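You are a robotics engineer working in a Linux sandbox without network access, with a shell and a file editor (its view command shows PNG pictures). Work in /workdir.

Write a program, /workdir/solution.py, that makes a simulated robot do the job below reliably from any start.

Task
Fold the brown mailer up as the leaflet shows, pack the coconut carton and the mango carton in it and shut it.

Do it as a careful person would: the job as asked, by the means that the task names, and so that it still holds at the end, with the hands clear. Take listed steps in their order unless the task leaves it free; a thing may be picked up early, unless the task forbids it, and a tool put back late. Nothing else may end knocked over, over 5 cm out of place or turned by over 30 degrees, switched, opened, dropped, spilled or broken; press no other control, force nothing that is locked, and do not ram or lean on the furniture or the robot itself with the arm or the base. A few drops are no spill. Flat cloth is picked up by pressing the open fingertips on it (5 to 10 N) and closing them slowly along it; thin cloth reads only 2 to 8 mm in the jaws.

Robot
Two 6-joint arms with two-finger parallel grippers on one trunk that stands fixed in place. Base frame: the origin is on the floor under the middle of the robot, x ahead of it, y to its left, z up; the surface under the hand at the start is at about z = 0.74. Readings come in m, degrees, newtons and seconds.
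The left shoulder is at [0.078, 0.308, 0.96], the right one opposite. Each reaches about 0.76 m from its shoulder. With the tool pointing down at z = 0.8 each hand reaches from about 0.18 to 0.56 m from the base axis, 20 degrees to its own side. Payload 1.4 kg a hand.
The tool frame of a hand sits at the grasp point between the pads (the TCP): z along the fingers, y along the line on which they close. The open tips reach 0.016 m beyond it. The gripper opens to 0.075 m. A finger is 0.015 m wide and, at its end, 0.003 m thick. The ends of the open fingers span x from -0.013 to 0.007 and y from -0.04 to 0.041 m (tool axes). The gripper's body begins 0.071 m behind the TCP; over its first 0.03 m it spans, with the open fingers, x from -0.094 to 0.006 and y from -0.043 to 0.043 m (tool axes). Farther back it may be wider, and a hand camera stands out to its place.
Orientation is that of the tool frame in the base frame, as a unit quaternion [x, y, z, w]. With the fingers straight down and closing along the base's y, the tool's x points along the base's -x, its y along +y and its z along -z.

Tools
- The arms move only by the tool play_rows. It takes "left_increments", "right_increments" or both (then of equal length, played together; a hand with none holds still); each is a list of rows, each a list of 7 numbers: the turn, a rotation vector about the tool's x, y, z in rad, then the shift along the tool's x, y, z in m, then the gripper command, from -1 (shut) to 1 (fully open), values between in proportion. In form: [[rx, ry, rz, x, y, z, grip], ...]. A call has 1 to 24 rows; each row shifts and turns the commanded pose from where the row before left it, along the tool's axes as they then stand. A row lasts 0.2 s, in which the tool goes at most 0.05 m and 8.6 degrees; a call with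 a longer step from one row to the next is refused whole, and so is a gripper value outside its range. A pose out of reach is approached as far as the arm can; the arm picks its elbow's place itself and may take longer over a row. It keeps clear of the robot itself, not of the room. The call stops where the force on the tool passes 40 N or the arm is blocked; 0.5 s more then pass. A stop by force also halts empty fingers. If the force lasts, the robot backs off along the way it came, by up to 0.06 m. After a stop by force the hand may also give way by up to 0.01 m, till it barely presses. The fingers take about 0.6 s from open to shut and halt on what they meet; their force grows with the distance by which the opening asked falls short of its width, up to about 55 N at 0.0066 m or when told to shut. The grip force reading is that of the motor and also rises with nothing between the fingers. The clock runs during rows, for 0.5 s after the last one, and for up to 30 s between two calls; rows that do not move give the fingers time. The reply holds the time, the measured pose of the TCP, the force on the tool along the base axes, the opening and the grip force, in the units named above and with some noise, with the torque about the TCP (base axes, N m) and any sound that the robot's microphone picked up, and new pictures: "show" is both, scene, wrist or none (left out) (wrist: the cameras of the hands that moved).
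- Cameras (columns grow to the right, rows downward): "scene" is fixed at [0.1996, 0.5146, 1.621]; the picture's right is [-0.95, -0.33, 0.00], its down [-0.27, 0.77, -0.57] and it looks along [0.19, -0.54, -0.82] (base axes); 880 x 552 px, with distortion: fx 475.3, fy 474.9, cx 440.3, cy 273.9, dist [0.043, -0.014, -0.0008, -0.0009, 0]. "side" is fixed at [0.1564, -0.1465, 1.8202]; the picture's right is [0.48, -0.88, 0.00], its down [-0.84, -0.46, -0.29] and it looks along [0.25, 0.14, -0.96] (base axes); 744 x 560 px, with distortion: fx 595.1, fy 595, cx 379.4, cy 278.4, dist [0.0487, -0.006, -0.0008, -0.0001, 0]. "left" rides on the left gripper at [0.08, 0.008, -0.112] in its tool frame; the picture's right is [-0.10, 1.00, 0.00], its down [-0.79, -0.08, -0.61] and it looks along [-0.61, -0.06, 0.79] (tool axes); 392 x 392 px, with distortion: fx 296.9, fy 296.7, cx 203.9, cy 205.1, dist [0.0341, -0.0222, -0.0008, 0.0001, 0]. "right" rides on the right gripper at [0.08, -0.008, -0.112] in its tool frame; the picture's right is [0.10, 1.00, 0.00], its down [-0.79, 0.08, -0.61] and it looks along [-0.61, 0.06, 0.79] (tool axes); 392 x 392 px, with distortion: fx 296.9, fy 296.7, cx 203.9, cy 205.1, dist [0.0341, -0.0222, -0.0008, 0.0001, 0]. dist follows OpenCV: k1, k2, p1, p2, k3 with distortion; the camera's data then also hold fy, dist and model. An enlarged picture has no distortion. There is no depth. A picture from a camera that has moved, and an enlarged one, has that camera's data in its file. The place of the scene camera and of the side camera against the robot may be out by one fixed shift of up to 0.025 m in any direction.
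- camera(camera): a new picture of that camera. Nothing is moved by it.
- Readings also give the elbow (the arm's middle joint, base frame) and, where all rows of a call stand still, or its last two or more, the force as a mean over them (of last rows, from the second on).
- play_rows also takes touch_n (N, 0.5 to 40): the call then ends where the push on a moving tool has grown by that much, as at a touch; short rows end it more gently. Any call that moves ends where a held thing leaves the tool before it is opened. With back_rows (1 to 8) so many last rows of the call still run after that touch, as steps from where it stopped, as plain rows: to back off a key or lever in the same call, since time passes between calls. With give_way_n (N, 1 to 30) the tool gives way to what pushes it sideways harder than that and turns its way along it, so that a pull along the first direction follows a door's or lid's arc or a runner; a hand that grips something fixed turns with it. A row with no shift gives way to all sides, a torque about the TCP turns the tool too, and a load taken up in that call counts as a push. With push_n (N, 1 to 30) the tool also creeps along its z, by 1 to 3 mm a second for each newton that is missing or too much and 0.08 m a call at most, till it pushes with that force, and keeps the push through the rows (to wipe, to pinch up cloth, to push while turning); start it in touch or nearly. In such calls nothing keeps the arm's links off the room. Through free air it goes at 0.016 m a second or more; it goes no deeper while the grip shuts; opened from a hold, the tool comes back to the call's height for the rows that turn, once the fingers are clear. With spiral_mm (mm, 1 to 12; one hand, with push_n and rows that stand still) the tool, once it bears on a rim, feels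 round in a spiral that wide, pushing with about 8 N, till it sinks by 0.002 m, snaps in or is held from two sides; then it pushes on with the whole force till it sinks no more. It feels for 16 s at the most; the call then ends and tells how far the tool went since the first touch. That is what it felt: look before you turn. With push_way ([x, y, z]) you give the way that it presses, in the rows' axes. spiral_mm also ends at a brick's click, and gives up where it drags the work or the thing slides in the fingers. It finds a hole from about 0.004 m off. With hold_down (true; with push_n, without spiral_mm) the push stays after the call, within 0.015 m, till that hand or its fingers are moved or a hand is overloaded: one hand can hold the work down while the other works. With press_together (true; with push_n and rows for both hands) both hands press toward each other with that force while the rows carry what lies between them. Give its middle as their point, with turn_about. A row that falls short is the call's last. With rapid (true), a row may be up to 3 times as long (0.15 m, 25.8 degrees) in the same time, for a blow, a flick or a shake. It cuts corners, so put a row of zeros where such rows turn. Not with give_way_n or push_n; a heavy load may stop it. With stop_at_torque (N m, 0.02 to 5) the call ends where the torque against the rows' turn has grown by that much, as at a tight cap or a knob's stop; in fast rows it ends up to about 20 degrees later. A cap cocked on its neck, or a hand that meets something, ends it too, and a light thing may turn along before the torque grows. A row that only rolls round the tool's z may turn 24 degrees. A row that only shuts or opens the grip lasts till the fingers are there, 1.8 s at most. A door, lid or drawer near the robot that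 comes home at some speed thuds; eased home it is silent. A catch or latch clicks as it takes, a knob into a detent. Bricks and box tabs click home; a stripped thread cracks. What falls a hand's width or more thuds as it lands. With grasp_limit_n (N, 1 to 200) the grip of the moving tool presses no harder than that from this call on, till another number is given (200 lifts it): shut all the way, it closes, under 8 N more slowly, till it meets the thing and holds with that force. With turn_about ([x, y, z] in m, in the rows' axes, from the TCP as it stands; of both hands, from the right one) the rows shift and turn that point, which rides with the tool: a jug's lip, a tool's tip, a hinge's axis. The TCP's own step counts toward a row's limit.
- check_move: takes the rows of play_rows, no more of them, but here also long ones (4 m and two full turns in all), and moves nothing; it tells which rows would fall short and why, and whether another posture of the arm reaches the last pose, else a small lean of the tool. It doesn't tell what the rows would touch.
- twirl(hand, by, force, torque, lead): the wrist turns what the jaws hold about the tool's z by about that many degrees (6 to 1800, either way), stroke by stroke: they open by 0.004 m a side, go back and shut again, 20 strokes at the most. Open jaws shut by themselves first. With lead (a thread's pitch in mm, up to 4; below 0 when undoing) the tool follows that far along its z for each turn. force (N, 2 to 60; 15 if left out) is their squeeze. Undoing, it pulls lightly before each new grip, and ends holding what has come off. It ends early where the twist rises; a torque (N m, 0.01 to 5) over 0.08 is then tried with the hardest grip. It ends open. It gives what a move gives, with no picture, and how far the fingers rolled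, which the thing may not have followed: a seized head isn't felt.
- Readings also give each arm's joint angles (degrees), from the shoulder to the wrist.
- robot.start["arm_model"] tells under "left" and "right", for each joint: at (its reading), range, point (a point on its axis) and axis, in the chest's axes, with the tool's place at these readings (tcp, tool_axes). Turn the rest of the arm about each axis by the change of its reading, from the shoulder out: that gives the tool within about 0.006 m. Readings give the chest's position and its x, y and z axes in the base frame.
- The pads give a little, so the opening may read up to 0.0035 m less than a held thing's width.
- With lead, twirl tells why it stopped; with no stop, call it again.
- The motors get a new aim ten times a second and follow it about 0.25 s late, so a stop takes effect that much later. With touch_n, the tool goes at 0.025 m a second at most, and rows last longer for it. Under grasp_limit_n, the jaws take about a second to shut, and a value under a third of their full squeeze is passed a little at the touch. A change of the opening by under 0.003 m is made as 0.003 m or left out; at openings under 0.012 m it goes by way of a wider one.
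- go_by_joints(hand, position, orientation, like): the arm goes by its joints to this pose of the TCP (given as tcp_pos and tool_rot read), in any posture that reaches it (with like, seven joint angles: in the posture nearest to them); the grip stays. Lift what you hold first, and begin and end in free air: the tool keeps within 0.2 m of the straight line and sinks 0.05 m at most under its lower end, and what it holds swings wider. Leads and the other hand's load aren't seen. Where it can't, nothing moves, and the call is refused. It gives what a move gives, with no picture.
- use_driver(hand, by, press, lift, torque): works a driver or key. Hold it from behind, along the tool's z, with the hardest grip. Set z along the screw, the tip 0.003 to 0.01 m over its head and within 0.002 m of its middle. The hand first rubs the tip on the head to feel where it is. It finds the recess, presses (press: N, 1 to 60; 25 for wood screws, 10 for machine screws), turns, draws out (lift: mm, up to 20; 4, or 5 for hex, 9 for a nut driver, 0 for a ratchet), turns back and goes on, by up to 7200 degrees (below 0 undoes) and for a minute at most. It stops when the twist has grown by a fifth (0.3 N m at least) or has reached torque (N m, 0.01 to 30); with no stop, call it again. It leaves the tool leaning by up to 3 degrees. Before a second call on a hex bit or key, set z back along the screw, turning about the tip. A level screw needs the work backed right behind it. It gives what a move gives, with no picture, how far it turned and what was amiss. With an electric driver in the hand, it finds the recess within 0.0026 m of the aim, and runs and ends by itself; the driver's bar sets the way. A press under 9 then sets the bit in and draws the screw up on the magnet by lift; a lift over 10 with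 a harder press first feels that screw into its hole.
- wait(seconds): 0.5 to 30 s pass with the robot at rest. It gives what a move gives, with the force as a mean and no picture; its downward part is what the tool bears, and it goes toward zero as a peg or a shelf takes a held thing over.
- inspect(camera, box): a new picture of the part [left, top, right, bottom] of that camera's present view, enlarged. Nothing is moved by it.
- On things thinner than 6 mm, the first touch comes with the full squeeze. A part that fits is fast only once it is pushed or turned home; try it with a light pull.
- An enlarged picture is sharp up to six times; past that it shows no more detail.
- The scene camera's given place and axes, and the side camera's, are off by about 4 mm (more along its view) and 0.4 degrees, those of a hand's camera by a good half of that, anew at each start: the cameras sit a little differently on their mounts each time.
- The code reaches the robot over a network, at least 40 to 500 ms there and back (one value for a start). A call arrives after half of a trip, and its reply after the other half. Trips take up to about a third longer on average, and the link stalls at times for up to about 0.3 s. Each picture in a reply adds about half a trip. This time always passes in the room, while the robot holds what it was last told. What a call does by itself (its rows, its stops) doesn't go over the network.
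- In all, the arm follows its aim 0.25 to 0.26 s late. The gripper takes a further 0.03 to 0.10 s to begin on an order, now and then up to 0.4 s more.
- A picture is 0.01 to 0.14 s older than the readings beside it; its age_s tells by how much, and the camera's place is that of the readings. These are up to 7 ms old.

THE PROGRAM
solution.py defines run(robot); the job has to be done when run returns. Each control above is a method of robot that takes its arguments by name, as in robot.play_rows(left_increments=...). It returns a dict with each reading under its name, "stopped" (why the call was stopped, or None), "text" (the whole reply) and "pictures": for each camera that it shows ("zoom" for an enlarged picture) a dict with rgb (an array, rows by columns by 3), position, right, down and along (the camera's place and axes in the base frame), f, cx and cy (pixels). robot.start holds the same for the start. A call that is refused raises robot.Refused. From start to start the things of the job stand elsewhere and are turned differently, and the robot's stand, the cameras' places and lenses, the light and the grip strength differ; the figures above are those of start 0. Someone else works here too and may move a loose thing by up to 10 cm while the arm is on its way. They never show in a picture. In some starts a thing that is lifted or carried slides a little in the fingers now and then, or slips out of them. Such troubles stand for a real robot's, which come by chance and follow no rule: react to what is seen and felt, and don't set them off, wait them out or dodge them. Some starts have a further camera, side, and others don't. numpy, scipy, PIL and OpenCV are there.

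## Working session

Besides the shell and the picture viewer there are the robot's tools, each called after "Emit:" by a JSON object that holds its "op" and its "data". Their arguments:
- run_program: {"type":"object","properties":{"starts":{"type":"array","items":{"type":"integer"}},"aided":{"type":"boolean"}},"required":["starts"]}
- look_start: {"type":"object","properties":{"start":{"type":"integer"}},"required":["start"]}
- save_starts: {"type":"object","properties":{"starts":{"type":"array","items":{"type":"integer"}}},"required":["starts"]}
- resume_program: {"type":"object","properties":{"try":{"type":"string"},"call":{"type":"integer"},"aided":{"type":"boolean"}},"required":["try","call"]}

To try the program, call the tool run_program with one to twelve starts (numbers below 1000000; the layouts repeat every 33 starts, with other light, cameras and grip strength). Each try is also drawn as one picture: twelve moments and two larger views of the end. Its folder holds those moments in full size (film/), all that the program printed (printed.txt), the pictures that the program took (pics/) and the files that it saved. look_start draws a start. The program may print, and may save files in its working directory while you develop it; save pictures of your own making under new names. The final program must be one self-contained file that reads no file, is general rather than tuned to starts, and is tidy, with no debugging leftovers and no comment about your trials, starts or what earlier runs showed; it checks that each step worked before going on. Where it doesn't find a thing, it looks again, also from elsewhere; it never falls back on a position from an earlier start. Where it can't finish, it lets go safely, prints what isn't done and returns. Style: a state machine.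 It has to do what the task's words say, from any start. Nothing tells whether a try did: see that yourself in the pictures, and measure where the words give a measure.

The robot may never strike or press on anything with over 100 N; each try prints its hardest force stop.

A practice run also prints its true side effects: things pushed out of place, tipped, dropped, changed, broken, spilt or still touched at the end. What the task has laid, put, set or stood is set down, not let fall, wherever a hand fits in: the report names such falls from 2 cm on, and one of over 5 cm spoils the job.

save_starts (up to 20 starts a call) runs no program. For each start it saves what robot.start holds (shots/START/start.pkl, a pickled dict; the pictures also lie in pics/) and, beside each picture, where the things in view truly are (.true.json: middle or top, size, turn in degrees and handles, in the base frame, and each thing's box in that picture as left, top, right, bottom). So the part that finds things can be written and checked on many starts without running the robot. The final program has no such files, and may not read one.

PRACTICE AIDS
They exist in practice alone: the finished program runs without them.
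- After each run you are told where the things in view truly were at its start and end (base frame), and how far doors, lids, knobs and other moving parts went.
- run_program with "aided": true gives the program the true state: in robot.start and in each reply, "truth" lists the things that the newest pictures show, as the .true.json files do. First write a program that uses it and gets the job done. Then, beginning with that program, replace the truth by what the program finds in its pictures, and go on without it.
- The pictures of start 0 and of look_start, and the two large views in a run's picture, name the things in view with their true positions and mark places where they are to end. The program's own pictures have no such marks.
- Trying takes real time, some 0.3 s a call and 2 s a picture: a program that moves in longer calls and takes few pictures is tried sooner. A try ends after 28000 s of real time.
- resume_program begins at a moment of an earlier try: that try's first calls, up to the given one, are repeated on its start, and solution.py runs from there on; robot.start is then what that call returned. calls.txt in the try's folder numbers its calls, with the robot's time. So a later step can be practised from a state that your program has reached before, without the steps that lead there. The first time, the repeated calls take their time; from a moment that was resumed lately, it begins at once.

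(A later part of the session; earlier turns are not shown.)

```bash
cd /workdir && cat src/b_see.py
```

```text
# ---------------------------------------------------------------- pictures

CARD = 2.6              # thickness of the board
# Edges of the right half of the flat blank against the table, counter-clockwise; then its slots.
BLANK_EDGES = (
    [(11, -120.3), (90.5, -120.3), (90.5, -118.5), (118, -116.5), (142.5, -102), (142.5, -64), (139, -60.4)],
    [(143, -58.4), (157.3, -58.4), (157.3, -54.5), (224.8, -51.2), (224.8, -41)],
    [(224.8, -19), (224.8, 19)],
    [(224.8, 41), (224.8, 51.2), (157.3, 54.5), (157.3, 58.4), (143, 58.4)],
    [(139, 60.4), (142.5, 64), (142.5, 102), (118, 116.5), (100, 117.8)],
    [(100, 128.5), (110, 136), (120, 146), (128, 157), (136, 170), (136, 205), (82, 224.5), (82, 230.5)],
    [(77, 232), (77, 266), (75, 275), (70, 282), (62, 286), (55, 287), (0, 287)],
    [(84.4, 18), (84.4, 42), (88.9, 42), (88.9, 18), (84.4, 18)],
    [(84.4, -42), (84.4, -18), (88.9, -18), (88.9, -42), (84.4, -42)],
)
# A finger's section: distance from its tip, reach of its slanted side, thickness.
FINGER_SHAPE = ((0, -5, 3), (8, -13, 4), (30, -36, 8), (42, -50, 14), (60, -76, 22), (68, -94, 25), (78, -94, 25))
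SCENE_SPREAD = np.array([0.007] * 3 + [15.0] * 3)     # of the scene camera's turn (rad) and shift


def edge_samples(lines, step):
    """Points along the lines and their mirror images, with outward normals."""
    points, normals = [], []
    for line in lines:
        for a, b in zip(np.array(line, float), np.array(line[1:], float)):
            count = int(np.linalg.norm(b - a) / step)
            du, dv = unit(b - a)
            for share in (np.arange(count) + 0.5) / max(count, 1):
                u, v = a + share * (b - a)
                points += [(u, v, CARD), (-u, v, CARD)]
                normals += [(dv, -du, 0), (-dv, -du, 0)]
    return np.array(points), np.array(normals)


BLANK_POINTS, BLANK_NORMALS = edge_samples(BLANK_EDGES, 4.0)


def hand_shape(gap):
    """Convex pieces of a gripper, from its fingertips in tool axes."""
    pieces = [[(x, sign * (gap / 2 + y), -back) for back, slant, thick in pair
               for x in (slant, 6.5) for y in (0, thick)]
              for sign in (1, -1) for pair in zip(FINGER_SHAPE, FINGER_SHAPE[1:])]
    pieces.append([(x, y, z) for x in (-94, 6) for y in (-46, 46) for z in (-117, -78)])
    return np.array(pieces, float)


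def arm_balls(side, tip, axes):
    """Balls (middle, radius) that cover an arm and its hand camera."""
    joints = [point for point, _ in posture(side, tip, axes)[0][:5]]
    chain = zip(joints, joints[1:] + [tip - 115 * axes[:, 2]], (65, 58, 52, 50, 52))
    balls = [(a + share * (b - a), radius) for a, b, radius in chain for share in np.linspace(0, 1, 9)]
    return balls + [(tip + axes @ [x, 0, -135], 34) for x in (30, 60, 90)]


class Camera:
    """A pinhole camera with distortion; the rows of axes are right, down and along."""

    def __init__(self, origin, axes, lens):
        self.origin, self.axes, self.lens = origin, axes, lens

    @classmethod
    def of(cls, picture):
        lens = (picture["f"], picture.get("fy", picture["f"]), picture["cx"], picture["cy"],
                *picture.get("dist", (0, 0, 0, 0, 0)))
        return cls(np.array(picture["position"]) * 1000 - TABLE,
                   np.array([picture["right"], picture["down"], picture["along"]]), lens)

    def moved(self, change, pivot):
        turn = rotation(change[:3])
        return Camera(pivot + turn @ (self.origin - pivot) + change[3:], self.axes @ turn.T, self.lens)

    def depth(self, points):
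        return (points - self.origin) @ self.axes[2]

    def project(self, points):
        fx, fy, cx, cy, k1, k2, p1, p2, k3 = self.lens
        seen = (points - self.origin) @ self.axes.T
        depth = np.maximum(seen[..., 2], 5.0)
        x, y = seen[..., 0] / depth, seen[..., 1] / depth
        r2 = np.minimum(x * x + y * y, 1.5)
        scale = 1 + r2 * (k1 + r2 * (k2 + r2 * k3))
        return np.stack([fx * (x * scale + 3 * p2 * x * x + 2 * p1 * x * y + p2 * y * y) + cx,
                         fy * (y * scale + 3 * p1 * y * y + 2 * p2 * x * y + p1 * x * x) + cy], axis=-1)


class View:
    """A picture, its camera, and where the robot hides the scene in it."""

    def __init__(self, picture):
        self.rgb = np.asarray(picture["rgb"])
        self.camera = Camera.of(picture)
        self.log = np.log(cv2.GaussianBlur(self.rgb.astype(np.float32), (0, 0), 1.0) + 4)
        red, green, blue = np.moveaxis(self.log, 2, 0)
        self.likeness = {"mailer": 3 * green - red - blue, "coconut": blue - red,
                         "mango": red - blue + (green - blue) / 2}
        self.cardness, self.light = self.likeness["mailer"], (red + green) / 2
        self.hidden = np.zeros(self.rgb.shape[:2], np.uint8)

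    def hide(self, pieces, margin):
        mask = np.zeros_like(self.hidden)
        for piece in pieces:
            outline = np.clip(self.camera.project(piece), -5000, 5000).astype(np.int32)
            cv2.fillConvexPoly(mask, cv2.convexHull(outline), 1)
        self.hidden |= cv2.dilate(mask, np.ones((2 * margin + 1,) * 2, np.uint8))

    def hide_balls(self, balls):
        for middle, radius in balls:
            depth, distance = self.camera.depth(middle), np.linalg.norm(middle - self.camera.origin)
            if depth > 0.5 * distance:
                size = self.camera.lens[0] * radius * distance / depth ** 2
                cv2.circle(self.hidden, tuple(self.camera.project(middle).astype(int).tolist()), int(size), 1, -1)

    def sample(self, image, pixels):
        return map_coordinates(image, [pixels[..., 1], pixels[..., 0]], order=1, mode="nearest")

    def clear(self, pixels):
        return map_coordinates(self.hidden, [pixels[..., 1], pixels[..., 0]], order=0, cval=1) == 0


def across_edges(camera, points, normals):
    """Pixels of edge points on the table, and the outward directions across the edges there."""
    pixels = camera.project(points)
    along = camera.project(points + np.cross(UP, normals)) - pixels
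    across = along[:, ::-1] * [1, -1] / np.linalg.norm(along, axis=1, keepdims=True)
    outward = np.sign(((camera.project(points + normals) - pixels) * across).sum(axis=1))
    return pixels, across * outward[:, None]


def peak(profiles):
    """Place (in samples, between them too) and height of each row's maximum."""
    index = profiles[:, 1:-1].argmax(axis=1) + 1
    before, top, after = (profiles[np.arange(len(index)), index + k] for k in (-1, 0, 1))
    return index + np.clip((after - before) / np.maximum(4 * top - 2 * before - 2 * after, 1e-6), -1, 1), top


def fit_outline(view, frame, pivot, start, spread, windows):
    """The change of the camera's pose that lays the flat blank's outline on its picture.

    Returns the change, its information matrix, and how many of how many edge points agree."""
    points, normals = frame.world(BLANK_POINTS), BLANK_NORMALS @ frame.axes.T
    change = np.array(start, float)
    for window in windows:
        camera = view.camera.moved(change, pivot)
        pixels, across = across_edges(camera, points, normals)
        seen = view.clear(pixels) & (camera.depth(points) > 50)
        if seen.sum() < 20:
            return change, np.zeros((6, 6)), 0, 1
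        pixels, across = pixels[seen], across[seen]
        offsets = np.arange(-window - 2, window + 2.1, 0.5)
        grid = pixels[:, None] + offsets[:, None] * across[:, None]
        values, clear = view.sample(view.cardness, grid), view.clear(grid)
        place, height = peak((values[:, :-4] - values[:, 4:]) * (clear[:, :-4] & clear[:, 4:]))
        found = height > 0.08
        edges = (pixels + (offsets[2] + place[:, None] / 2) * across)[found]
        used, across = points[seen][found], across[found]

        def misfit(x):
            off = ((view.camera.moved(x, pivot).project(used) - edges) * across).sum(axis=1)
            return np.r_[off, (x - start) / spread * window / 4]

        fit = least_squares(misfit, change, loss="cauchy", f_scale=window / 6, x_scale=spread)
        change = fit.x
    return change, fit.jac.T @ fit.jac * 2, int((np.abs(fit.fun[:-6]) < 1.2).sum()), int(seen.sum())


def coarse_turn(view, frame, change, pivot, reach):
    """Adds to a camera's change the pan and tilt, of up to reach pixels, that best match the outline."""
    camera = view.camera.moved(change, pivot)
    points = frame.world(BLANK_POINTS)
    pixels, across = across_edges(camera, points, BLANK_NORMALS @ frame.axes.T)
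    ahead = camera.depth(points) > 50
    steps = np.arange(-reach, reach + 1, 3)
    slides = np.stack(np.meshgrid(steps, steps), axis=-1).reshape(-1, 1, 2)
    inner, outer = pixels[ahead] - 5 * across[ahead] + slides, pixels[ahead] + 5 * across[ahead] + slides
    contrast = np.clip(view.sample(view.cardness, inner) - view.sample(view.cardness, outer), -0.3, 0.3)
    right, down = slides[(contrast * view.clear(inner) * view.clear(outer)).sum(axis=1).argmax(), 0]
    turn = (camera.axes[0] * down - camera.axes[1] * right) / camera.lens[0]
    return change + np.r_[turn, np.cross(turn, pivot - camera.origin)]


class Calibration:
    """Both arms' error models and the flat blank's place, from hand-camera pictures of the blank."""

    def __init__(self, arms, frame):
        self.arms, self.first, self.frame = arms, frame, frame
        self.size = len(ARM_SPREAD)
        self.normal = np.diag(1 / np.r_[ARM_SPREAD, ARM_SPREAD, 0.05, 20, 20] ** 2)
        self.pull, self.values = np.zeros((2, 2 * self.size + 3))
        self.pictures = {}

    def add(self, arm, view, place):
        """Takes in one picture; tells whether the blank was recognised in it."""
        tip, axes = arm.reading()
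        terms = np.zeros((6, len(self.values)))
        first = self.size * self.arms.index(arm)
        terms[:, first:first + self.size] = error_terms(arm.side, tip, axes)
        terms[:, -3] = -np.r_[UP, np.cross(UP, tip - self.first.origin)]
        terms[3:5, -2:] = -np.eye(2)
        expected = terms @ self.values
        spread = np.array([0.06] * 3 + [10.0] * 3)
        for start in (expected, coarse_turn(view, self.first, expected, tip, 72)):
            change, information, agree, seen = fit_outline(view, self.first, tip, start, spread,
                                                           (24, 18, 13, 9, 6, 4, 3, 3))
            if agree > max(50, 0.75 * seen):
                break
        else:
            return False
        weight = np.linalg.inv(np.linalg.inv(information) + np.diag([0.0035 ** 2] * 3 + [0.6 ** 2] * 3))
        self.pictures[arm.name, place] = terms, change, information
        self.normal += terms.T @ weight @ terms
        self.pull += terms.T @ weight @ change
        self.values = np.linalg.solve(self.normal, self.pull)
        for k, each in enumerate(self.arms):
            each.model = self.values[k * self.size:(k + 1) * self.size]
        yaw, x, y = self.values[-3:]
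        self.frame = self.first.moved(x, y, np.degrees(yaw))
        return True

    def trims(self):
        """For each arm and place, the change of the camera's pose there that the model leaves over."""
        doubt = np.diag([0.006 ** -2] * 3 + [1.5 ** -2] * 3)
        return {key: np.linalg.solve(information + doubt, information @ (change - terms @ self.values))
                for key, (terms, change, information) in self.pictures.items()}


# ---------------------------------------------------------------- things made of flat panels

def whole(half):
    return half + [(-u, v) for u, v in half[::-1]]


EAR_OUTLINE = [(89.5, 60.4), (139, 60.4), (142.5, 64), (142.5, 102), (118, 116.5), (89.5, 118.5)]
# The mailer's panels as they lie in the blank: parent, place of the crease, outline.
MIDDLE_PANELS = {
    "floor": (None, 0.0, whole([(93.2, -56.5), (93.2, 56.5)])),
    "front": ("floor", -56.5, whole([(90.5, -120.3), (90.5, -56.5)])),
    "back": ("floor", 56.5, whole([(90.5, 56.5), (90.5, 119.4)])),
    "lid": ("back", 119.4, whole([(82.5, 119.4), (82.5, 229.8)])),
    "tuck": ("lid", 229.1, whole([(77, 229.1), (77, 266), (75, 275), (70, 282), (62, 286), (55, 287)])),
}
SIDE_PANELS = {
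    "outer": ("floor", 93.2, [(93.2, -58.4), (157.3, -58.4), (157.3, 58.4), (93.2, 58.4)]),
    "rim": ("outer", 156.3, [(156.3, -54.5), (163, -54.3), (163, 54.3), (156.3, 54.5)]),
    "inner": ("rim", 163.0, [(163, -54.3), (224.8, -51.2), (224.8, 51.2), (163, 54.3)]),
    "front ear": ("front", 89.5, [(u, -v) for u, v in EAR_OUTLINE]),
    "back ear": ("back", 89.5, EAR_OUTLINE),
    "wing": ("lid", 82.0, [(82, 122), (100, 128.5), (110, 136), (120, 146), (128, 157), (136, 170), (136, 205),
                           (82, 224.5)]),
}
CREASE_RANGE = {"front": (0, 112), "back": (0, 112), "lid": (-45, 97), "tuck": (-12, 130),
                "outer": (0, 97), "rim": (0, 97), "inner": (-12, 115),
                "front ear": (-60, 140), "back ear": (-15, 140), "wing": (-15, 130)}


class Shape:
    """Convex panels, each with an outline in its own plane."""

    def __init__(self, name, outlines, thickness):
        self.name, self.thickness = name, thickness
        self.sides, samples = [], []
        for index, outline in enumerate(outlines):
            corners = np.array(outline, float)
            runs = np.roll(corners, -1, axis=0) - corners
            normals = runs[:, ::-1] * [1, -1] / np.linalg.norm(runs, axis=1, keepdims=True)
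            normals *= np.sign(normals[0] @ (corners[0] - corners.mean(axis=0)))
            self.sides.append((normals, (normals * corners).sum(axis=1)))
            for corner, run, normal in zip(corners, runs, normals):
                count = int(np.linalg.norm(run) / 4)
                samples += [(index, *(corner + run * (k + 0.5) / count), 0, *normal, 0) for k in range(count)]
        samples = np.array(samples)
        self.owner, self.points, self.normals = samples[:, 0].astype(int), samples[:, 1:4], samples[:, 4:]

    def places(self, frame, angles):
        """Each panel's axes and origin in the world."""
        axes, origins = (np.array(each) for each in zip(*self.layout(angles)))
        return frame.axes @ axes, frame.world(origins)

    def rim(self, frame, angles=None, owner=None, local=None):
        """The world's points that lie so on these panels; if none are given, all along the panels' edges."""
        owner, local = (self.owner, self.points) if owner is None else (owner, local)
        axes, origins = self.places(frame, angles or {})
        return origins[owner] + np.einsum("nij,nj->ni", axes[owner], local)

    def pieces(self, frame, angles=None):
        points = self.rim(frame, angles)
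        return [points[self.owner == index] for index in range(len(self.sides))]

    def hits(self, places, eye, points):
        """Where the ray to each point first meets a panel, as a share of the way there; and which panel."""
        shares = np.full((len(self.sides), len(points)), np.inf)
        for index, ((normals, offsets), axes, origin) in enumerate(zip(self.sides, *places)):
            start, rays = (eye - origin) @ axes, (points - eye) @ axes
            share = -start[2] / np.where(np.abs(rays[:, 2]) < 1e-6, 1e-6, rays[:, 2])
            inside = ((start[:2] + share[:, None] * rays[:, :2]) @ normals.T < offsets + 0.5).all(axis=1) & (share > 0)
            shares[index, inside] = share[inside]
        return shares.min(axis=0), shares.argmin(axis=0)

    def edges(self, frame, angles, eye):
        """The edge points seen from an eye that have something else behind them, or lie at the foot of a wall."""
        places = self.places(frame, angles)
        axes, origins = places[0][self.owner], places[1][self.owner]
        points = origins + np.einsum("nij,nj->ni", axes, self.points)
        normals, faces = np.einsum("nij,nj->ni", axes, self.normals), axes[:, :, 2]
        distance = np.linalg.norm(points - eye, axis=1)
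        facing = ((eye - points) * faces).sum(axis=1) / distance
        outward = np.cross(points - eye, np.cross(faces, normals))
        length = np.linalg.norm(outward, axis=1)
        outward *= (np.sign((outward * normals).sum(axis=1)) / (length + 1e-9))[:, None]
        lift = np.sign((outward * faces).sum(axis=1)) * self.thickness / 2
        lift[(points[:, 2] < self.thickness) & (faces[:, 2] > 0.99)] = self.thickness / 2
        front, _ = self.hits(places, eye, points + lift[:, None] * faces)
        behind, other = self.hits(places, eye, points + lift[:, None] * faces + 3 * outward)
        gap = (behind - 1) * distance
        apart = gap > 3 + 5 / np.maximum(np.abs(facing), 0.1)
        foot = ~apart & (np.abs(places[0][other, 2, 2]) > np.abs(faces[:, 2]) + 0.5) & (np.abs(facing) > 0.1)
        local = self.points + np.where(foot[:, None],
                                       (np.sign(facing)[:, None] * UP - self.normals) * self.thickness / 2,
                                       lift[:, None] * UP)
        seen = ((front - 1) * distance > -5) & (apart | foot) & (length > 0.3 * distance)
        return Edges(self.owner[seen], local[seen], (origins + np.einsum("nij,nj->ni", axes, local))[seen],
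                     outward[seen], np.isinf(gap[seen]))


class Edges(NamedTuple):
    """Edge points: their panel, place on it and in the world, outward way, and whether the room is behind."""
    owner: np.ndarray
    local: np.ndarray
    points: np.ndarray
    outward: np.ndarray
    free: np.ndarray


class Mailer(Shape):
    """Its creases are named by their flap and its side: 1 right, -1 left, 0 middle."""
    contrast, shading = 0.3, 3.0

    def __init__(self):
        self.panels = {(name, 0): panel for name, panel in MIDDLE_PANELS.items()}
        self.panels.update({(name, side): (parent, side * crease, [(side * u, v) for u, v in outline])
                            for side in (1, -1) for name, (parent, crease, outline) in SIDE_PANELS.items()})
        super().__init__("mailer", [outline for _, _, outline in self.panels.values()], CARD)

    def layout(self, angles):
        places = {}
        for (name, side), (parent, crease, _) in self.panels.items():
            axes, origin = places.get((parent, side)) or places.get((parent, 0), (np.eye(3), CARD / 2 * UP))
            angle = angles.get((name, side), 0.0) * np.sign(crease)
            c, s = cosd(angle), sind(angle)
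            turn = np.array([[c, 0, -s], [0, 1, 0], [s, 0, c]] if side else [[1, 0, 0], [0, c, -s], [0, s, c]])
            point = crease * np.eye(3)[0 if side else 1]
            places[name, side] = axes @ turn, origin + axes @ (point - turn @ point)
        return places.values()


class Carton(Shape):
    SIZE = np.array([108.0, 46.0, 21.0])
    contrast, shading = 0.9, 0.0

    def __init__(self, name):
        self.faces, outlines = [], []
        for order in ((0, 1, 2), (1, 2, 0), (2, 0, 1)):
            (a, b, c), axes = self.SIZE[list(order)] / 2, np.eye(3)[:, order]
            for sign in (1, -1):
                self.faces.append((axes, sign * c * axes[:, 2] + self.SIZE[2] / 2 * UP))
                outlines.append(whole([(a, -b), (a, b)]))
        super().__init__(name, outlines, 0.0)

    def layout(self, angles):
        return self.faces


MAILER = Mailer()
CARTONS = {name: Carton(name) for name in ("coconut", "mango")}


def search(view, shape, angles, frame, reach, turns, cell=4.0):
    """The frame, within a reach and turns of this one, at which a thing's outline best shows; and how well."""
    eye, steps = view.camera.origin, int(reach / cell)
    half = steps + int(480 / cell)
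    spots = frame.origin + cell * np.stack([*np.mgrid[-half:half + 1, -half:half + 1],
                                            np.zeros((2 * half + 1,) * 2)], -1)
    pixels = view.camera.project(spots)
    top = view.sample(view.likeness[shape.name], pixels).astype(np.float32)
    top[~view.clear(pixels) | (view.camera.depth(spots) < 50)] = np.nan
    best = (-np.inf, frame)
    for turn in turns:
        edges = shape.edges(frame.moved(0, 0, turn), angles, eye)
        every = np.flatnonzero(edges.free & (edges.points[:, 2] < 0.5 * eye[2]))
        every = every[::len(every) // 120 + 1]
        cells = []
        for offset in (-1.3 * cell, 1.3 * cell):
            rays = edges.points[every] + offset * edges.outward[every] - eye
            ground = eye - rays * eye[2] / rays[:, 2:] - frame.origin
            cells.append(np.clip(np.rint(ground[:, :2] / cell).astype(int) + half - steps, 0, 2 * (half - steps)))
        score = np.zeros((2 * steps + 1,) * 2)
        for (a, b), (c, d) in zip(*cells):
            step = top[a:a + len(score), b:b + len(score)] - top[c:c + len(score), d:d + len(score)]
            score += np.nan_to_num(np.clip(step / shape.contrast, -1, 1)) / len(every)
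        x, y = cell * (np.array(np.unravel_index(score.argmax(), score.shape)) - steps)
        best = max(best, (score.max(), frame.moved(x, y, turn)), key=lambda each: each[0])
    return best[::-1]


def match(view, shape, edges, window):
    """For edge points in plain view: their index, the nearby pixel of an edge, the way across it, its strength."""
    camera = view.camera
    pixels = camera.project(edges.points)
    seen = np.flatnonzero(view.clear(pixels) & (camera.depth(edges.points) > 50) & (edges.free | (shape.shading > 0)))
    pixels, points, outward = pixels[seen], edges.points[seen], edges.outward[seen]
    along = camera.project(points + np.cross(points - camera.origin, outward) / 300) - pixels
    across = along[:, ::-1] * [1, -1] / (np.linalg.norm(along, axis=1, keepdims=True) + 1e-9)
    across *= np.sign(((camera.project(points + outward) - pixels) * across).sum(axis=1))[:, None]
    offsets = np.arange(-window - 2, window + 2.1, 0.5)
    grid = pixels[:, None] + offsets[:, None] * across[:, None]
    hue, light, clear = view.sample(view.likeness[shape.name], grid), view.sample(view.light, grid), view.clear(grid)
    steps = np.maximum((hue[:, :-4] - hue[:, 4:]) * edges.free[seen, None] / shape.contrast,
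                       np.abs(light[:, :-4] - light[:, 4:]) * shape.shading)
    place, height = peak(steps * (clear[:, :-4] & clear[:, 4:]))
    return seen, pixels + (offsets[2] + place[:, None] / 2) * across, across, height


def support(views, shape, frame, angles):
    """How much more the pictures speak for a thing's edges than against them; each spot of a picture counts once."""
    total = 0.0
    for view in views:
        _, pixels, _, strength = match(view, shape, shape.edges(frame, angles, view.camera.origin), 1.5)
        crowd = cKDTree(pixels).query_ball_point(pixels, 6.0, return_length=True)
        total += (3 * (np.minimum(strength, 0.6) - 0.3) / np.maximum(crowd, 3)).sum()
    return total


def fit(views, shape, frame, angles, doubt, windows, loose=(), share=0.5):
    """Moves a thing and its loose creases till its edges lie on those in the pictures.

    Tells the frame, the angles and the share of edges that agree; a share of its outline should be in view."""
    spread = np.array([doubt, doubt, doubt / 2] + [5.0] * len(loose))
    values, agree = np.zeros(len(spread)), 0.0

    def state(x):
        return frame.moved(*x[:3]), {**angles, **{key: angles.get(key, 0.0) + by for key, by in zip(loose, x[3:])}}

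    for window in windows:
        found, count = [], 0
        for view in views:
            edges = shape.edges(*state(values), view.camera.origin)
            seen, pixels, across, strength = match(view, shape, edges, window)
            good, count = strength > 0.25, count + max(len(seen), share * edges.free.sum())
            found.append((view.camera, edges.owner[seen[good]], edges.local[seen[good]], pixels[good], across[good]))
        if sum(len(each[1]) for each in found) < 12:
            return frame, angles, 0.0

        def misfit(x):
            off = [((camera.project(shape.rim(*state(x), owner, local)) - pixels) * across).sum(axis=1)
                   for camera, owner, local, pixels, across in found]
            return np.concatenate(off + [x / spread * window / 4])

        result = least_squares(misfit, values, loss="cauchy", f_scale=window / 4, x_scale=spread, xtol=1e-3, ftol=1e-3)
        values, agree = result.x, (np.abs(result.fun[:-len(spread)]) < 2.0).sum() / count
    return *state(values), agree


def read_mailer(views, frame, angles, moved):
    """The mailer's frame and angles, near those given save for the creases just moved; and how well they agree."""
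    frame, angles, _ = fit(views, MAILER, frame, angles, 6.0, (12, 8, 5, 3))
    for key in moved + moved[:-1]:
        expected = angles.get(key, 0.0)
        angles = max(({**angles, key: angle} for angle in np.arange(*CREASE_RANGE[key[0]], 3.0)),
                     key=lambda each: support(views, MAILER, frame, each) - 0.03 * abs(each[key] - expected))
    return fit(views, MAILER, frame, angles, 4.0, (6, 4, 3, 3), moved, 0.2)


def mailer_places(views, frame, angles):
    """The likeliest frames of a folded mailer that has been pushed away from this one."""
    shifts, found = np.mgrid[-105:106:5, -105:106:5, :1].reshape(3, -1).T, []
    for turn in np.arange(-24, 25, 4):
        score = 0.0
        for view in views:
            edges = Edges(*(each[::4] for each in MAILER.edges(frame.moved(0, 0, turn), angles, view.camera.origin)))
            inner, outer = (view.camera.project(edges.points + by * edges.outward + shifts[:, None])
                            for by in (-3.5, 3.5))
            hue, light = (view.sample(image, inner) - view.sample(image, outer)
                          for image in (view.cardness, view.light))
            steps = np.maximum(hue * edges.free / MAILER.contrast, np.abs(light) * MAILER.shading)
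            score += ((np.minimum(steps, 0.8) - 0.3) * view.clear(inner) * view.clear(outer)).sum(axis=1)
        found.append((score.max(), frame.moved(*shifts[score.argmax(), :2], turn)))
    return [frame for _, frame in sorted(found, key=lambda each: -each[0])[:3]]


def find(view, shape, angles, frame, reach, turn):
    """Looks for a thing within a reach and a turn of a frame; tells its frame and the share of edges that agree."""
    step = 10 if isinstance(shape, Carton) else 5
    frame, _ = search(view, shape, angles, frame, reach, np.arange(-turn, turn + 1, step), 5.0)
    frame, _ = search(view, shape, angles, frame, 16, np.linspace(-step, step, 7), 2.5)
    return fit([view], shape, frame, angles, 6.0, (6, 4, 3))[::2]


class Table:
    """What the scene picture shows of the table's top: its near edge, its margins, and what stands at its back."""
    CELL = 5.0

    def __init__(self, view):
        x, y = np.mgrid[150:950:self.CELL, -650:650:self.CELL]
        cells = np.stack([x, y, 0 * x], axis=-1)
        pixels = view.camera.project(cells)
        red, green, blue = (view.sample(view.log[..., k], pixels) for k in range(3))
        seen = view.clear(pixels)
        wood = seen & (x > 320) & (x < 620) & (np.abs(y) < 440)
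        grey = red - green < 0.6 * np.median((red - green)[wood])
        yellow = 2 * green - red - blue > np.median((2 * green - red - blue)[wood]) + 0.065
        other = cv2.morphologyEx((seen & (grey | yellow)).astype(np.uint8), cv2.MORPH_OPEN, np.ones((3, 3))) > 0
        middle = np.abs(y) < 400
        beyond = (other & middle).sum(axis=1) > 0.5 * (seen & middle).sum(axis=1)
        self.near = x[beyond & (x[:, 0] < 400), 0].max(initial=150.0) + self.CELL
        self.bounds = cKDTree(np.r_[cells[other], cells[-1]][:, :2])
        self.stand = cKDTree(np.r_[cells[other & middle & (x > 520)], cells[-1]][:, :2])

    def margin(self, points):
        return self.bounds.query(points[..., :2])[0].min()

    def room(self, points):
        return self.stand.query(points[..., :2])[0].min()

    def depth(self, y, width):
        """How far ahead the table is free in a lane."""
        return self.stand.data[np.abs(self.stand.data[:, 1] - y) < width / 2, 0].min()
```

```bash
cd /workdir && cat src/d_bench.py
```

```text
# ---------------------------------------------------------------- the work place

MIDDLE = Frame(440, 0, -90)         # of the table before the robot
# Places (u, v, z) and attitudes from which each hand's camera looks over the table, and at the flat blank.
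TABLE_LOOK = (280, -130, 300, 0, 24, 270)
HIGH_LOOKS = ((110, 0, 150, 270, 0, 0), (60, -70, 110, 0, 12, 270), (130, 0, 110, 315, 30, 330),
              (20, 10, 120, 280, 0, 0))
LOW_LOOKS = ((30, -90, 70, 0, 12, 270), (40, -10, 70, 0, 15, 270), (100, -50, 60, 0, 45, 0),
             (130, 85, 60, 270, 12, 0), (90, 30, 70, 270, 40, 275), (215, 0, 60, 270, 12, 0),
             (130, 0, 80, 270, 60, 345), (80, 0, 70, 270, 25, 270), (20, 30, 80, 315, 0, 0))
# Those from which it looks at the flaps while the walls are folded, and at the box that they make.
FLAP_LOOKS = ((140, -70, 140, 305, 0, 0), (170, -20, 150, 5, 0, 0))
BOX_LOOKS = ((200, -30, 170, 350, 30, 0), (160, -60, 150, 310, 25, 330))
HUB = np.array([0.0, 50.0, 0.0])    # middle of the smallest circle round the blank
# Spots, clear of edges and creases, by which a fingertip can slide the blank.
DRAG_SPOTS = np.array([(side * u, v, 0) for side in (1, -1) for u, v in (
    (196, 24), (196, -24), (125, 30), (125, -30), (114, 88), (114, -88), (106, 182), (45, 256), (55, 200), (55, 148),
    (55, 88), (55, 0), (55, -88))], float)
# Boxes round the open hand, from its fingertips in tool axes: body, fingers, camera.
HAND_BOXES = np.array([((-94, -50, -220), (30, 50, -45)), ((-50, -48, -45), (7, 48, 0)),
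                       ((6, -25, -160), (104, 25, -115))])
# Ways to take a carton: lean of the hand along it, tilt across it, skew against it.
UPRIGHT_GRASP = [(0, 0, 0)]     # only an upright hand passes the open lid
ANY_GRASPS = [(lean, tilt, skew) for lean in (0, 12, 24, 34, 42, -12, -24) for tilt in (0, 7, -7, 14, -14)
              for skew in (0, 15, -15, 28, -28)]


def grasp_axes(camera, lean, tilt):
    return spin(heading(camera), tilt) @ attitude(camera, lean, camera)


def drag_pose(arm, tip):
    """The closed fingertips at a point; a hand that leant any further would jam when it is pushed along."""
    x, y, _ = shoulder_of(arm.side) - tip
    return Pose(tip, attitude(180, np.interp(np.hypot(x, y), (420, 470), (0, 7)), azimuth_of((x, y))))


def hand_room(pose, points):
    """How far the open hand keeps from these points."""
    local = (points - pose.tip) @ pose.axes
    return np.maximum(HAND_BOXES[:, :1] - local, local - HAND_BOXES[:, 1:]).max(axis=2).min(initial=99.0)


def distance(points, others):
    return cKDTree(others[:, :2]).query(points[:, :2])[0].min()


class Load(NamedTuple):
    """The carton that an arm holds, and the pose in which it was taken."""
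    name: str
    arm: Arm
    taken: Pose


class Bench:
    """The robot and what it knows of the table: finds things, and lays them out for the work."""

    def __init__(self, robot):
        self.link = Link(robot)
        self.arms = self.link.arms
        self.scene = self.table = self.box = self.station = self.load = None
        self.angles, self.cartons, self.trims = {}, {}, {}

    def hands(self, side=1):
        """The hand of that side, and the other."""
        left, right = (Hand(arm, self.box) for arm in self.arms)
        return (right, left) if side > 0 else (left, right)

    def aside(self, arm, azimuth=100.0):
        """Swings an arm out to its side, where it hides nothing."""
        out = -arm.side * azimuth
        pose = Pose(shoulder_of(arm.side) + 260 * heading(out), attitude(out + 180), OPEN)
        if np.linalg.norm(arm.target().tip - pose.tip) > 30:
            self.lift(arm)
            arm.swing(pose, 45)

    def lift(self, arm, height=90.0):
        if arm.target().tip[2] < height - 10:
            arm.follow([arm.within_reach(arm.target().moved((height - arm.target().tip[2]) * UP))])

    def raw_view(self, arm):
        """A picture from a hand's camera, in the place where the readings put it."""
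        view = View(self.link.call("camera", camera=arm.name)["pictures"][arm.name])
        tip, axes = arm.reading()
        view.hide(tip + hand_shape(arm.gap()) @ axes.T, 9)
        return view

    def view(self, camera, trim=0.0):
        """A picture with its camera's place corrected, and with the robot masked in it."""
        bearer = {arm.name: arm for arm in self.arms}.get(camera)
        if bearer:
            view, (tip, axes) = self.raw_view(bearer), bearer.reading()
            view.camera = view.camera.moved(error_terms(bearer.side, tip, axes) @ bearer.model + trim, tip)
        else:
            view = View(self.link.call("camera", camera=camera)["pictures"][camera])
            view.camera = self.scene or view.camera
        for arm in self.arms:
            if arm is not bearer:
                tip, axes = arm.pose()[:2]
                view.hide_balls(arm_balls(arm.side, tip, axes))
                view.hide(tip + hand_shape(arm.gap()) @ axes.T, 8)
        return view

    def overview(self):
        for arm in self.arms:
            self.aside(arm)
        return self.view("scene")

    def blank_sightings(self, view):
        """Where the scene picture seems to show the flat blank; then the same near where each hand's camera sees it."""
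        yield find(view, MAILER, {}, MIDDLE, 280, 180)[0]
        for arm in self.arms:
            Hand(arm, MIDDLE).look_from(TABLE_LOOK)
            frame, _ = find(self.view(arm.name), MAILER, {}, MIDDLE, 280, 180)
            self.aside(arm)
            yield find(view, MAILER, {}, frame, 50, 10)[0]

    def spot_blank(self, view):
        """Where the scene picture shows the flat blank, and the height that suits it there."""
        for frame in self.blank_sightings(view):
            change, _, agree, seen = fit_outline(view, frame, frame.origin, np.zeros(6), SCENE_SPREAD, (8, 6, 4, 3))
            if agree >= max(100, 0.7 * seen):
                return frame.moved(-change[3], -change[4], -np.degrees(change[2])), change[5]
        raise Failed("the flat mailer isn't to be seen")

    def calibrate(self, looks):
        """Learns the errors of both arms and of the scene camera from pictures of the flat blank."""
        before, _ = self.spot_blank(self.overview())
        calibration = Calibration(self.arms, before)
        stand = before if self.station else Frame(np.clip(before.x, 378, 430), np.clip(before.y, -70, 70), -90)
        for arm in self.arms:
            hand, taken = Hand(arm, stand), 0
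            for place in looks:
                hand.look_from(place)
                taken += calibration.add(arm, self.raw_view(arm), place)
            self.aside(arm)
            if taken < 0.6 * len(looks):
                raise Failed(f"the {arm.name} hand's camera doesn't show the flat mailer")
        view = self.view("scene")
        after, height = self.spot_blank(view)
        if np.linalg.norm(after.origin - before.origin) > 4 or abs(wrap(after.yaw - before.yaw)) > 1:
            raise Failed("the mailer has been moved")
        self.box, self.trims = calibration.frame, calibration.trims()
        change = np.r_[0, 0, np.radians(wrap(self.box.yaw - after.yaw)), self.box.origin - after.origin + height * UP]
        change = fit_outline(view, self.box, after.origin, change, SCENE_SPREAD, (6, 4, 3))[0]
        self.scene = view.camera = view.camera.moved(change, after.origin)
        return view

    def sighting(self, name, view, x, y, reach):
        """The frame within a reach of a place at which a picture best shows a carton, and how well."""
        if self.angles:
            view.hide(MAILER.pieces(self.box, self.angles), 2)
        return find(view, CARTONS[name], {}, Frame(x, y, 0), reach, 90)

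    def spot_carton(self, name, view, x, y):
        frame, agree = self.sighting(name, view, x, y, 140)
        if agree > 0.66:
            self.cartons[name] = frame
        return agree > 0.66

    def look_for_carton(self, name, x, y):
        """Looks at a place on the table with a hand's camera."""
        arm, other = (hand.arm for hand in self.hands(1 if y < 0 else -1))
        spot = np.array([x, y, 0.0])
        back = unit((shoulder_of(arm.side) - spot) * [1, 1, 0])
        self.aside(other)
        self.lift(arm)
        arm.swing(arm.within_reach(Pose(spot + 70 * back + 100 * UP, attitude(azimuth_of(back)), OPEN)), rest=2)
        return self.spot_carton(name, self.view(arm.name), x, y)

    def likely_places(self, name):
        """Where a carton was last, where the scene picture shows its like, and then all over the table."""
        if name in self.cartons:
            yield self.cartons[name].origin[:2]
        view = self.overview()
        sightings = sorted((self.sighting(name, view, 480, y, 330) for y in (300, -300)), key=lambda each: -each[1])
        yield from (frame.origin[:2] for frame, agree in sightings if agree > 0.5)
        yield from ((x, side * y) for side in (1, -1) for x, y in ((420, 400), (580, 400), (560, 200), (380, 200)))

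    def seek_carton(self, name):
        if not any(self.look_for_carton(name, *place) for place in self.likely_places(name)):
            raise Failed(f"the {name} carton isn't to be seen")

    def survey(self):
        """Finds the things, and the place where both hands reach the mailer best and the table has room for it."""
        view = self.calibrate(HIGH_LOOKS)
        view.hide(MAILER.pieces(self.box), 6)
        for name, shape in CARTONS.items():
            self.seek_carton(name)
            view.hide(shape.pieces(self.cartons[name]), 6)
        self.table = Table(view)
        nearest, farthest = max(378, self.table.near + 95), self.table.depth(0, 160) - 294
        self.station = Frame(np.clip(min(nearest, farthest), 355, 402), 0, -90)

    def grasp_of(self, carton, grasps):
        """The best of these ways to take a carton across its width: room, arm, pose, lean and tilt."""
        best, card = (-np.inf,), MAILER.rim(self.box, self.angles)
        card = card[card[:, 2] > 15]
        for lean, tilt, skew in sorted(grasps, key=lambda grasp: np.abs(grasp) @ [1, 3, 2]):
            for arm in self.arms:
                for camera in (carton.yaw + skew, carton.yaw + skew + 180):
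                    pose = Pose(carton.origin + (8 + 0.5 * abs(tilt)) * UP, grasp_axes(camera, lean, tilt), OPEN)
                    over = pose.moved(45 * UP)
                    room = min(arm.room(pose), arm.room(over), hand_room(pose, card), hand_room(over, card),
                               self.table.room(pose.tip + HAND_CORNERS @ pose.axes.T), carton.y * -arm.side + 40)
                    best = max(best, (room, arm, pose, lean, tilt), key=lambda each: each[0])
            if best[0] > 10:
                break
        return best

    def take(self, name, grasps):
        """Looks at a carton from close by and grips it; tells how the hand leans and tilts."""
        for _ in range(3):
            self.seek_carton(name)
            carton = self.cartons[name]
            room, arm, pose, lean, tilt = self.grasp_of(carton, grasps)
            if room < 1:
                raise Failed(f"the {name} carton is out of reach")
            self.aside(self.hands(-arm.side)[0].arm)
            self.lift(arm, 55)
            arm.swing(pose.moved(45 * UP), 25)
            arm.learn()
            arm.follow([pose.moved(26 * UP)], step=15, rest=1)
            arm.settle(2.0)
            if fit([self.view(arm.name)], CARTONS[name], carton, {}, 2.0, (8, 5, 3), share=0.0)[2] > 0.45:
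                break
        else:
            raise Failed(f"the {name} carton isn't under the hand")
        arm.follow([pose], step=8, rest=1)
        arm.settle(3.0)
        arm.grip(0, 8, grasp_limit_n=10)
        self.load = Load(name, arm, pose)
        self.check_load()
        return lean, tilt

    def check_load(self):
        name, arm, _ = self.load
        if not 38 < arm.gap() < 54:
            self.load = None
            raise Failed(f"the {name} carton isn't in the hand")

    def carry(self, pose, step=20.0):
        self.load.arm.swing(pose, step)
        self.check_load()

    def set_down(self, pose, opening=OPEN):
        """Lowers the carton from over its place till it rests there, and lets go of it."""
        arm = self.load.arm
        arm.learn()
        self.carry(pose.moved(28 * UP), 15)
        arm.settle(2.0)
        self.carry(pose.moved(10 * UP), 8)
        self.carry(pose.moved(-4 * UP), 4)
        arm.grip(opening, grasp_limit_n=200)
        self.load = None

    def put_back(self):
        """Sets the carton that a hand still holds down where it was taken."""
        arm, place = self.load.arm, self.load.taken._replace(opening=0.0)
        hand, now = self.hands(arm.side)[0], arm.target()._replace(opening=0.0)
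        if np.linalg.norm(hand.place()[:2]) < 200:
            for u, v, z in ((hand.place()[0], -6, 104), (180, -20, 104), (270, -25, 46)):
                self.carry(now._replace(tip=self.box.world(hand.mirror * (u, v, z))))
        self.carry(place.moved(38 * UP))
        self.set_down(place)

    def free_room(self, carton, swept):
        """How far a carton lies from the blank's way and from where the hands will work."""
        outline = CARTONS["mango"].rim(carton)
        return min(distance(outline, swept) - 20, np.linalg.norm(outline - self.station.origin, axis=1).min() - 300,
                   np.linalg.norm(outline - self.turning_place(), axis=1).min() - 265)

    def put_aside(self, name, swept):
        lean, tilt = self.take(name, ANY_GRASPS)
        _, arm, taken = self.load
        others = [CARTONS[other].rim(frame) for other, frame in self.cartons.items() if other != name]

        def pose_at(spot):
            return Pose(spot.origin + taken.tip[2] * UP, grasp_axes(spot.yaw, lean, tilt))

        def merit(spot):
            outline = CARTONS[name].rim(spot)
            room = min(self.free_room(spot, swept), self.table.margin(outline) - 15, 2 * arm.room(pose_at(spot)),
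                       arm.room(Pose(spot.origin + 55 * UP, attitude(spot.yaw))),
                       *(distance(outline, other) - 50 for other in others))
            return min(room, 25) - np.hypot(spot.x - 460, abs(spot.y) - 380) / 20

        spot = max((Frame(x, -arm.side * y, 180 + arm.side * yaw) for x in range(340, 581, 40)
                    for y in range(350, 501, 30) for yaw in (0, -30, 30)), key=merit)
        self.carry(taken._replace(opening=0).moved(38 * UP), 12)
        self.carry(pose_at(spot).moved(38 * UP))
        self.set_down(pose_at(spot))
        self.cartons[name] = spot
        arm.shift(45 * UP, step=15)

    def turning_place(self):
        """Where the blank's hub can be while it is turned, with all of the blank on the table if that may be."""
        hubs = [np.array([x, self.station.y, 0]) for x in range(400, 501, 5)]
        return min(hubs, key=lambda hub: abs(hub[0] - max(430, self.table.near + 215))
                   + 5 * max(0.0, 262 - self.table.room(hub[None])))

    def slide(self, goal, share, turn):
        """The frames in which the blank's hub goes a share of the way to a goal while it turns."""
        hub, frames = self.box.world(HUB), []
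        for done in np.linspace(0, 1, 13):
            yaw = self.box.yaw + done * turn
            middle = hub + (goal - hub) * share * min(1, done * (1 + abs(turn) / 70))
            frames.append(Frame(*(middle - spin(UP, yaw) @ HUB)[:2], yaw))
        return frames

    def plan_drag(self):
        """The frames of the longest next slide toward the station, and the spot for each hand that takes part."""
        turn = wrap(self.station.yaw - self.box.yaw)
        goal = self.station.world(HUB) if abs(turn) < 30 else self.turning_place()
        way = np.linalg.norm(goal - self.box.world(HUB))
        slides = [(share, part * np.clip(turn, -70, 70)) for share in (1, 0.6, 0.3) for part in (1, 0.75, 0.5, 0.25, 0)]
        for share, part in sorted(slides, key=lambda each: -each[0] * way - 2 * abs(each[1])):
            frames = self.slide(goal, share, part)
            paths = np.array([frame.world(DRAG_SPOTS) for frame in frames])
            left, right = (np.minimum(paths[..., 0] - max(self.table.near + 18, 283), 492 - np.linalg.norm(
                (paths - shoulder_of(arm.side))[..., :2], axis=-1)).min(axis=0) for arm in self.arms)
            apart = (paths[:, :, None, 1] - paths[:, None, :, 1]).min(axis=0) - 195
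            room = np.minimum(np.minimum.outer(left, right), apart)
            if room.max() > 0:
                merit = np.where(room > 0, np.minimum(room, 30) + apart / 10, 0)
                return frames, dict(zip(self.arms, DRAG_SPOTS[list(np.unravel_index(merit.argmax(), merit.shape))]))
        arm, frames = self.hands(-np.sign(self.box.world(HUB)[1]))[0].arm, self.slide(goal, 0.6, 0)
        if min(arm.room(drag_pose(arm, frame.world(HUB))) for frame in frames) < 3:
            raise Failed("the mailer is out of reach")
        return frames, {arm: HUB - 12 * BACK}

    def drag(self, frames, spots, force=10.0):
        """Slides the flat blank through the frames with each hand's fingertips pressed on a spot of it."""
        ways = {}
        for arm, spot in spots.items():
            poses = [drag_pose(arm, frame.world(spot) + CARD * UP) for frame in frames]
            arm.swing(poses[0].moved(55 * UP))
            arm.learn()
            arm.follow([poses[0].moved(20 * UP)], rest=1)
            arm.learn(5.0)
            pulls = [arm.exerting(pose, force * (0.6 * unit(pose.tip - last.tip + 1e-6) - 0.8 * UP))
                     for last, pose in zip(poses, poses[1:])]
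            ways[arm] = [arm.exerting(poses[0], -0.8 * force * UP)] * 6 + pulls + pulls[-1:] * 2
            ways[arm] += [arm.exerting(poses[-1], -0.8 * force * UP)]
        self.link.play({arm: arm.rows([way[0]._replace(strain=np.zeros(6))], 0, 3) for arm, way in ways.items()})
        steady = {arm: arm.steady for arm in ways}
        with suppress(Blocked):
            if not self.link.play({arm: arm.rows(way, 0, 1) for arm, way in ways.items()}, push_n=force):
                for arm in ways:
                    arm.stay_on_line(arm.aim, arm.sent, -UP, force / STIFFNESS)
        for arm in ways:
            arm.steady = steady[arm]
        self.link.play({arm: arm.rows([arm.target().moved(50 * UP)], 0, 4) for arm in ways})

    def in_place(self, slack=0.0):
        x, y, _ = self.box.origin - self.station.origin
        turn = wrap(self.box.yaw - self.station.yaw)
        return -5 - slack < x < 8 + slack and abs(y) < 15 + slack and abs(turn) < 3 + slack / 3

    def lay_out(self):
        """Brings the blank to the station, with the cartons out of the way."""
        for _ in range(16):
            view = self.overview()
            self.box, _ = self.spot_blank(view)
            for name, carton in self.cartons.items():
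                self.spot_carton(name, view, carton.x, carton.y)
            frames, spots = ([self.box], None) if self.in_place() else self.plan_drag()
            swept = np.concatenate([MAILER.rim(frame) for frame in frames])
            in_way = [name for name, carton in self.cartons.items()
                      if self.free_room(carton, swept) < 0 or self.grasp_of(carton, UPRIGHT_GRASP)[0] < 6]
            if in_way:
                self.put_aside(in_way[0], swept)
            elif spots:
                self.drag(frames, spots)
            else:
                return
        raise Failed("the mailer can't be brought into place")

    def measure(self):
        """Calibrates again at the station, in the postures of the work."""
        self.calibrate(FLAP_LOOKS + LOW_LOOKS + BOX_LOOKS)
        if not self.in_place(9):
            raise Failed("the mailer isn't in its place")

    def angle(self, name, side=0):
        return self.angles.get((name, side), 0.0)

    def look(self, side, moved):
        """A hand's camera tells where the mailer is and how the moved creases stand (given as expected, or None)."""
        hand, views = self.hands(side)[0], []
        for place in BOX_LOOKS if self.angle("inner", -1) > 75 else FLAP_LOOKS:
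            hand.look_from(place)
            views.append(self.view(hand.arm.name, self.trims.get((hand.arm.name, place), 0.0)))
        expected = self.angles | {key: angle for key, angle in moved.items() if angle is not None}
        frame, angles, agree = read_mailer(views, self.box, expected, list(moved))
        for guess in (expected, self.angles):
            if agree < 0.52:
                others = [read_mailer(views, place, guess, list(moved))
                          for place in mailer_places(views, self.box, guess)]
                frame, angles, agree = max((frame, angles, agree), *others, key=lambda each: each[2])
        if agree < 0.45:
            raise Failed("the mailer isn't to be seen where it was")
        shift = np.linalg.norm(frame.origin - self.box.origin)
        self.box, self.angles = frame, angles
        return self.look(side, dict.fromkeys(moved)) if shift > 25 else views
```

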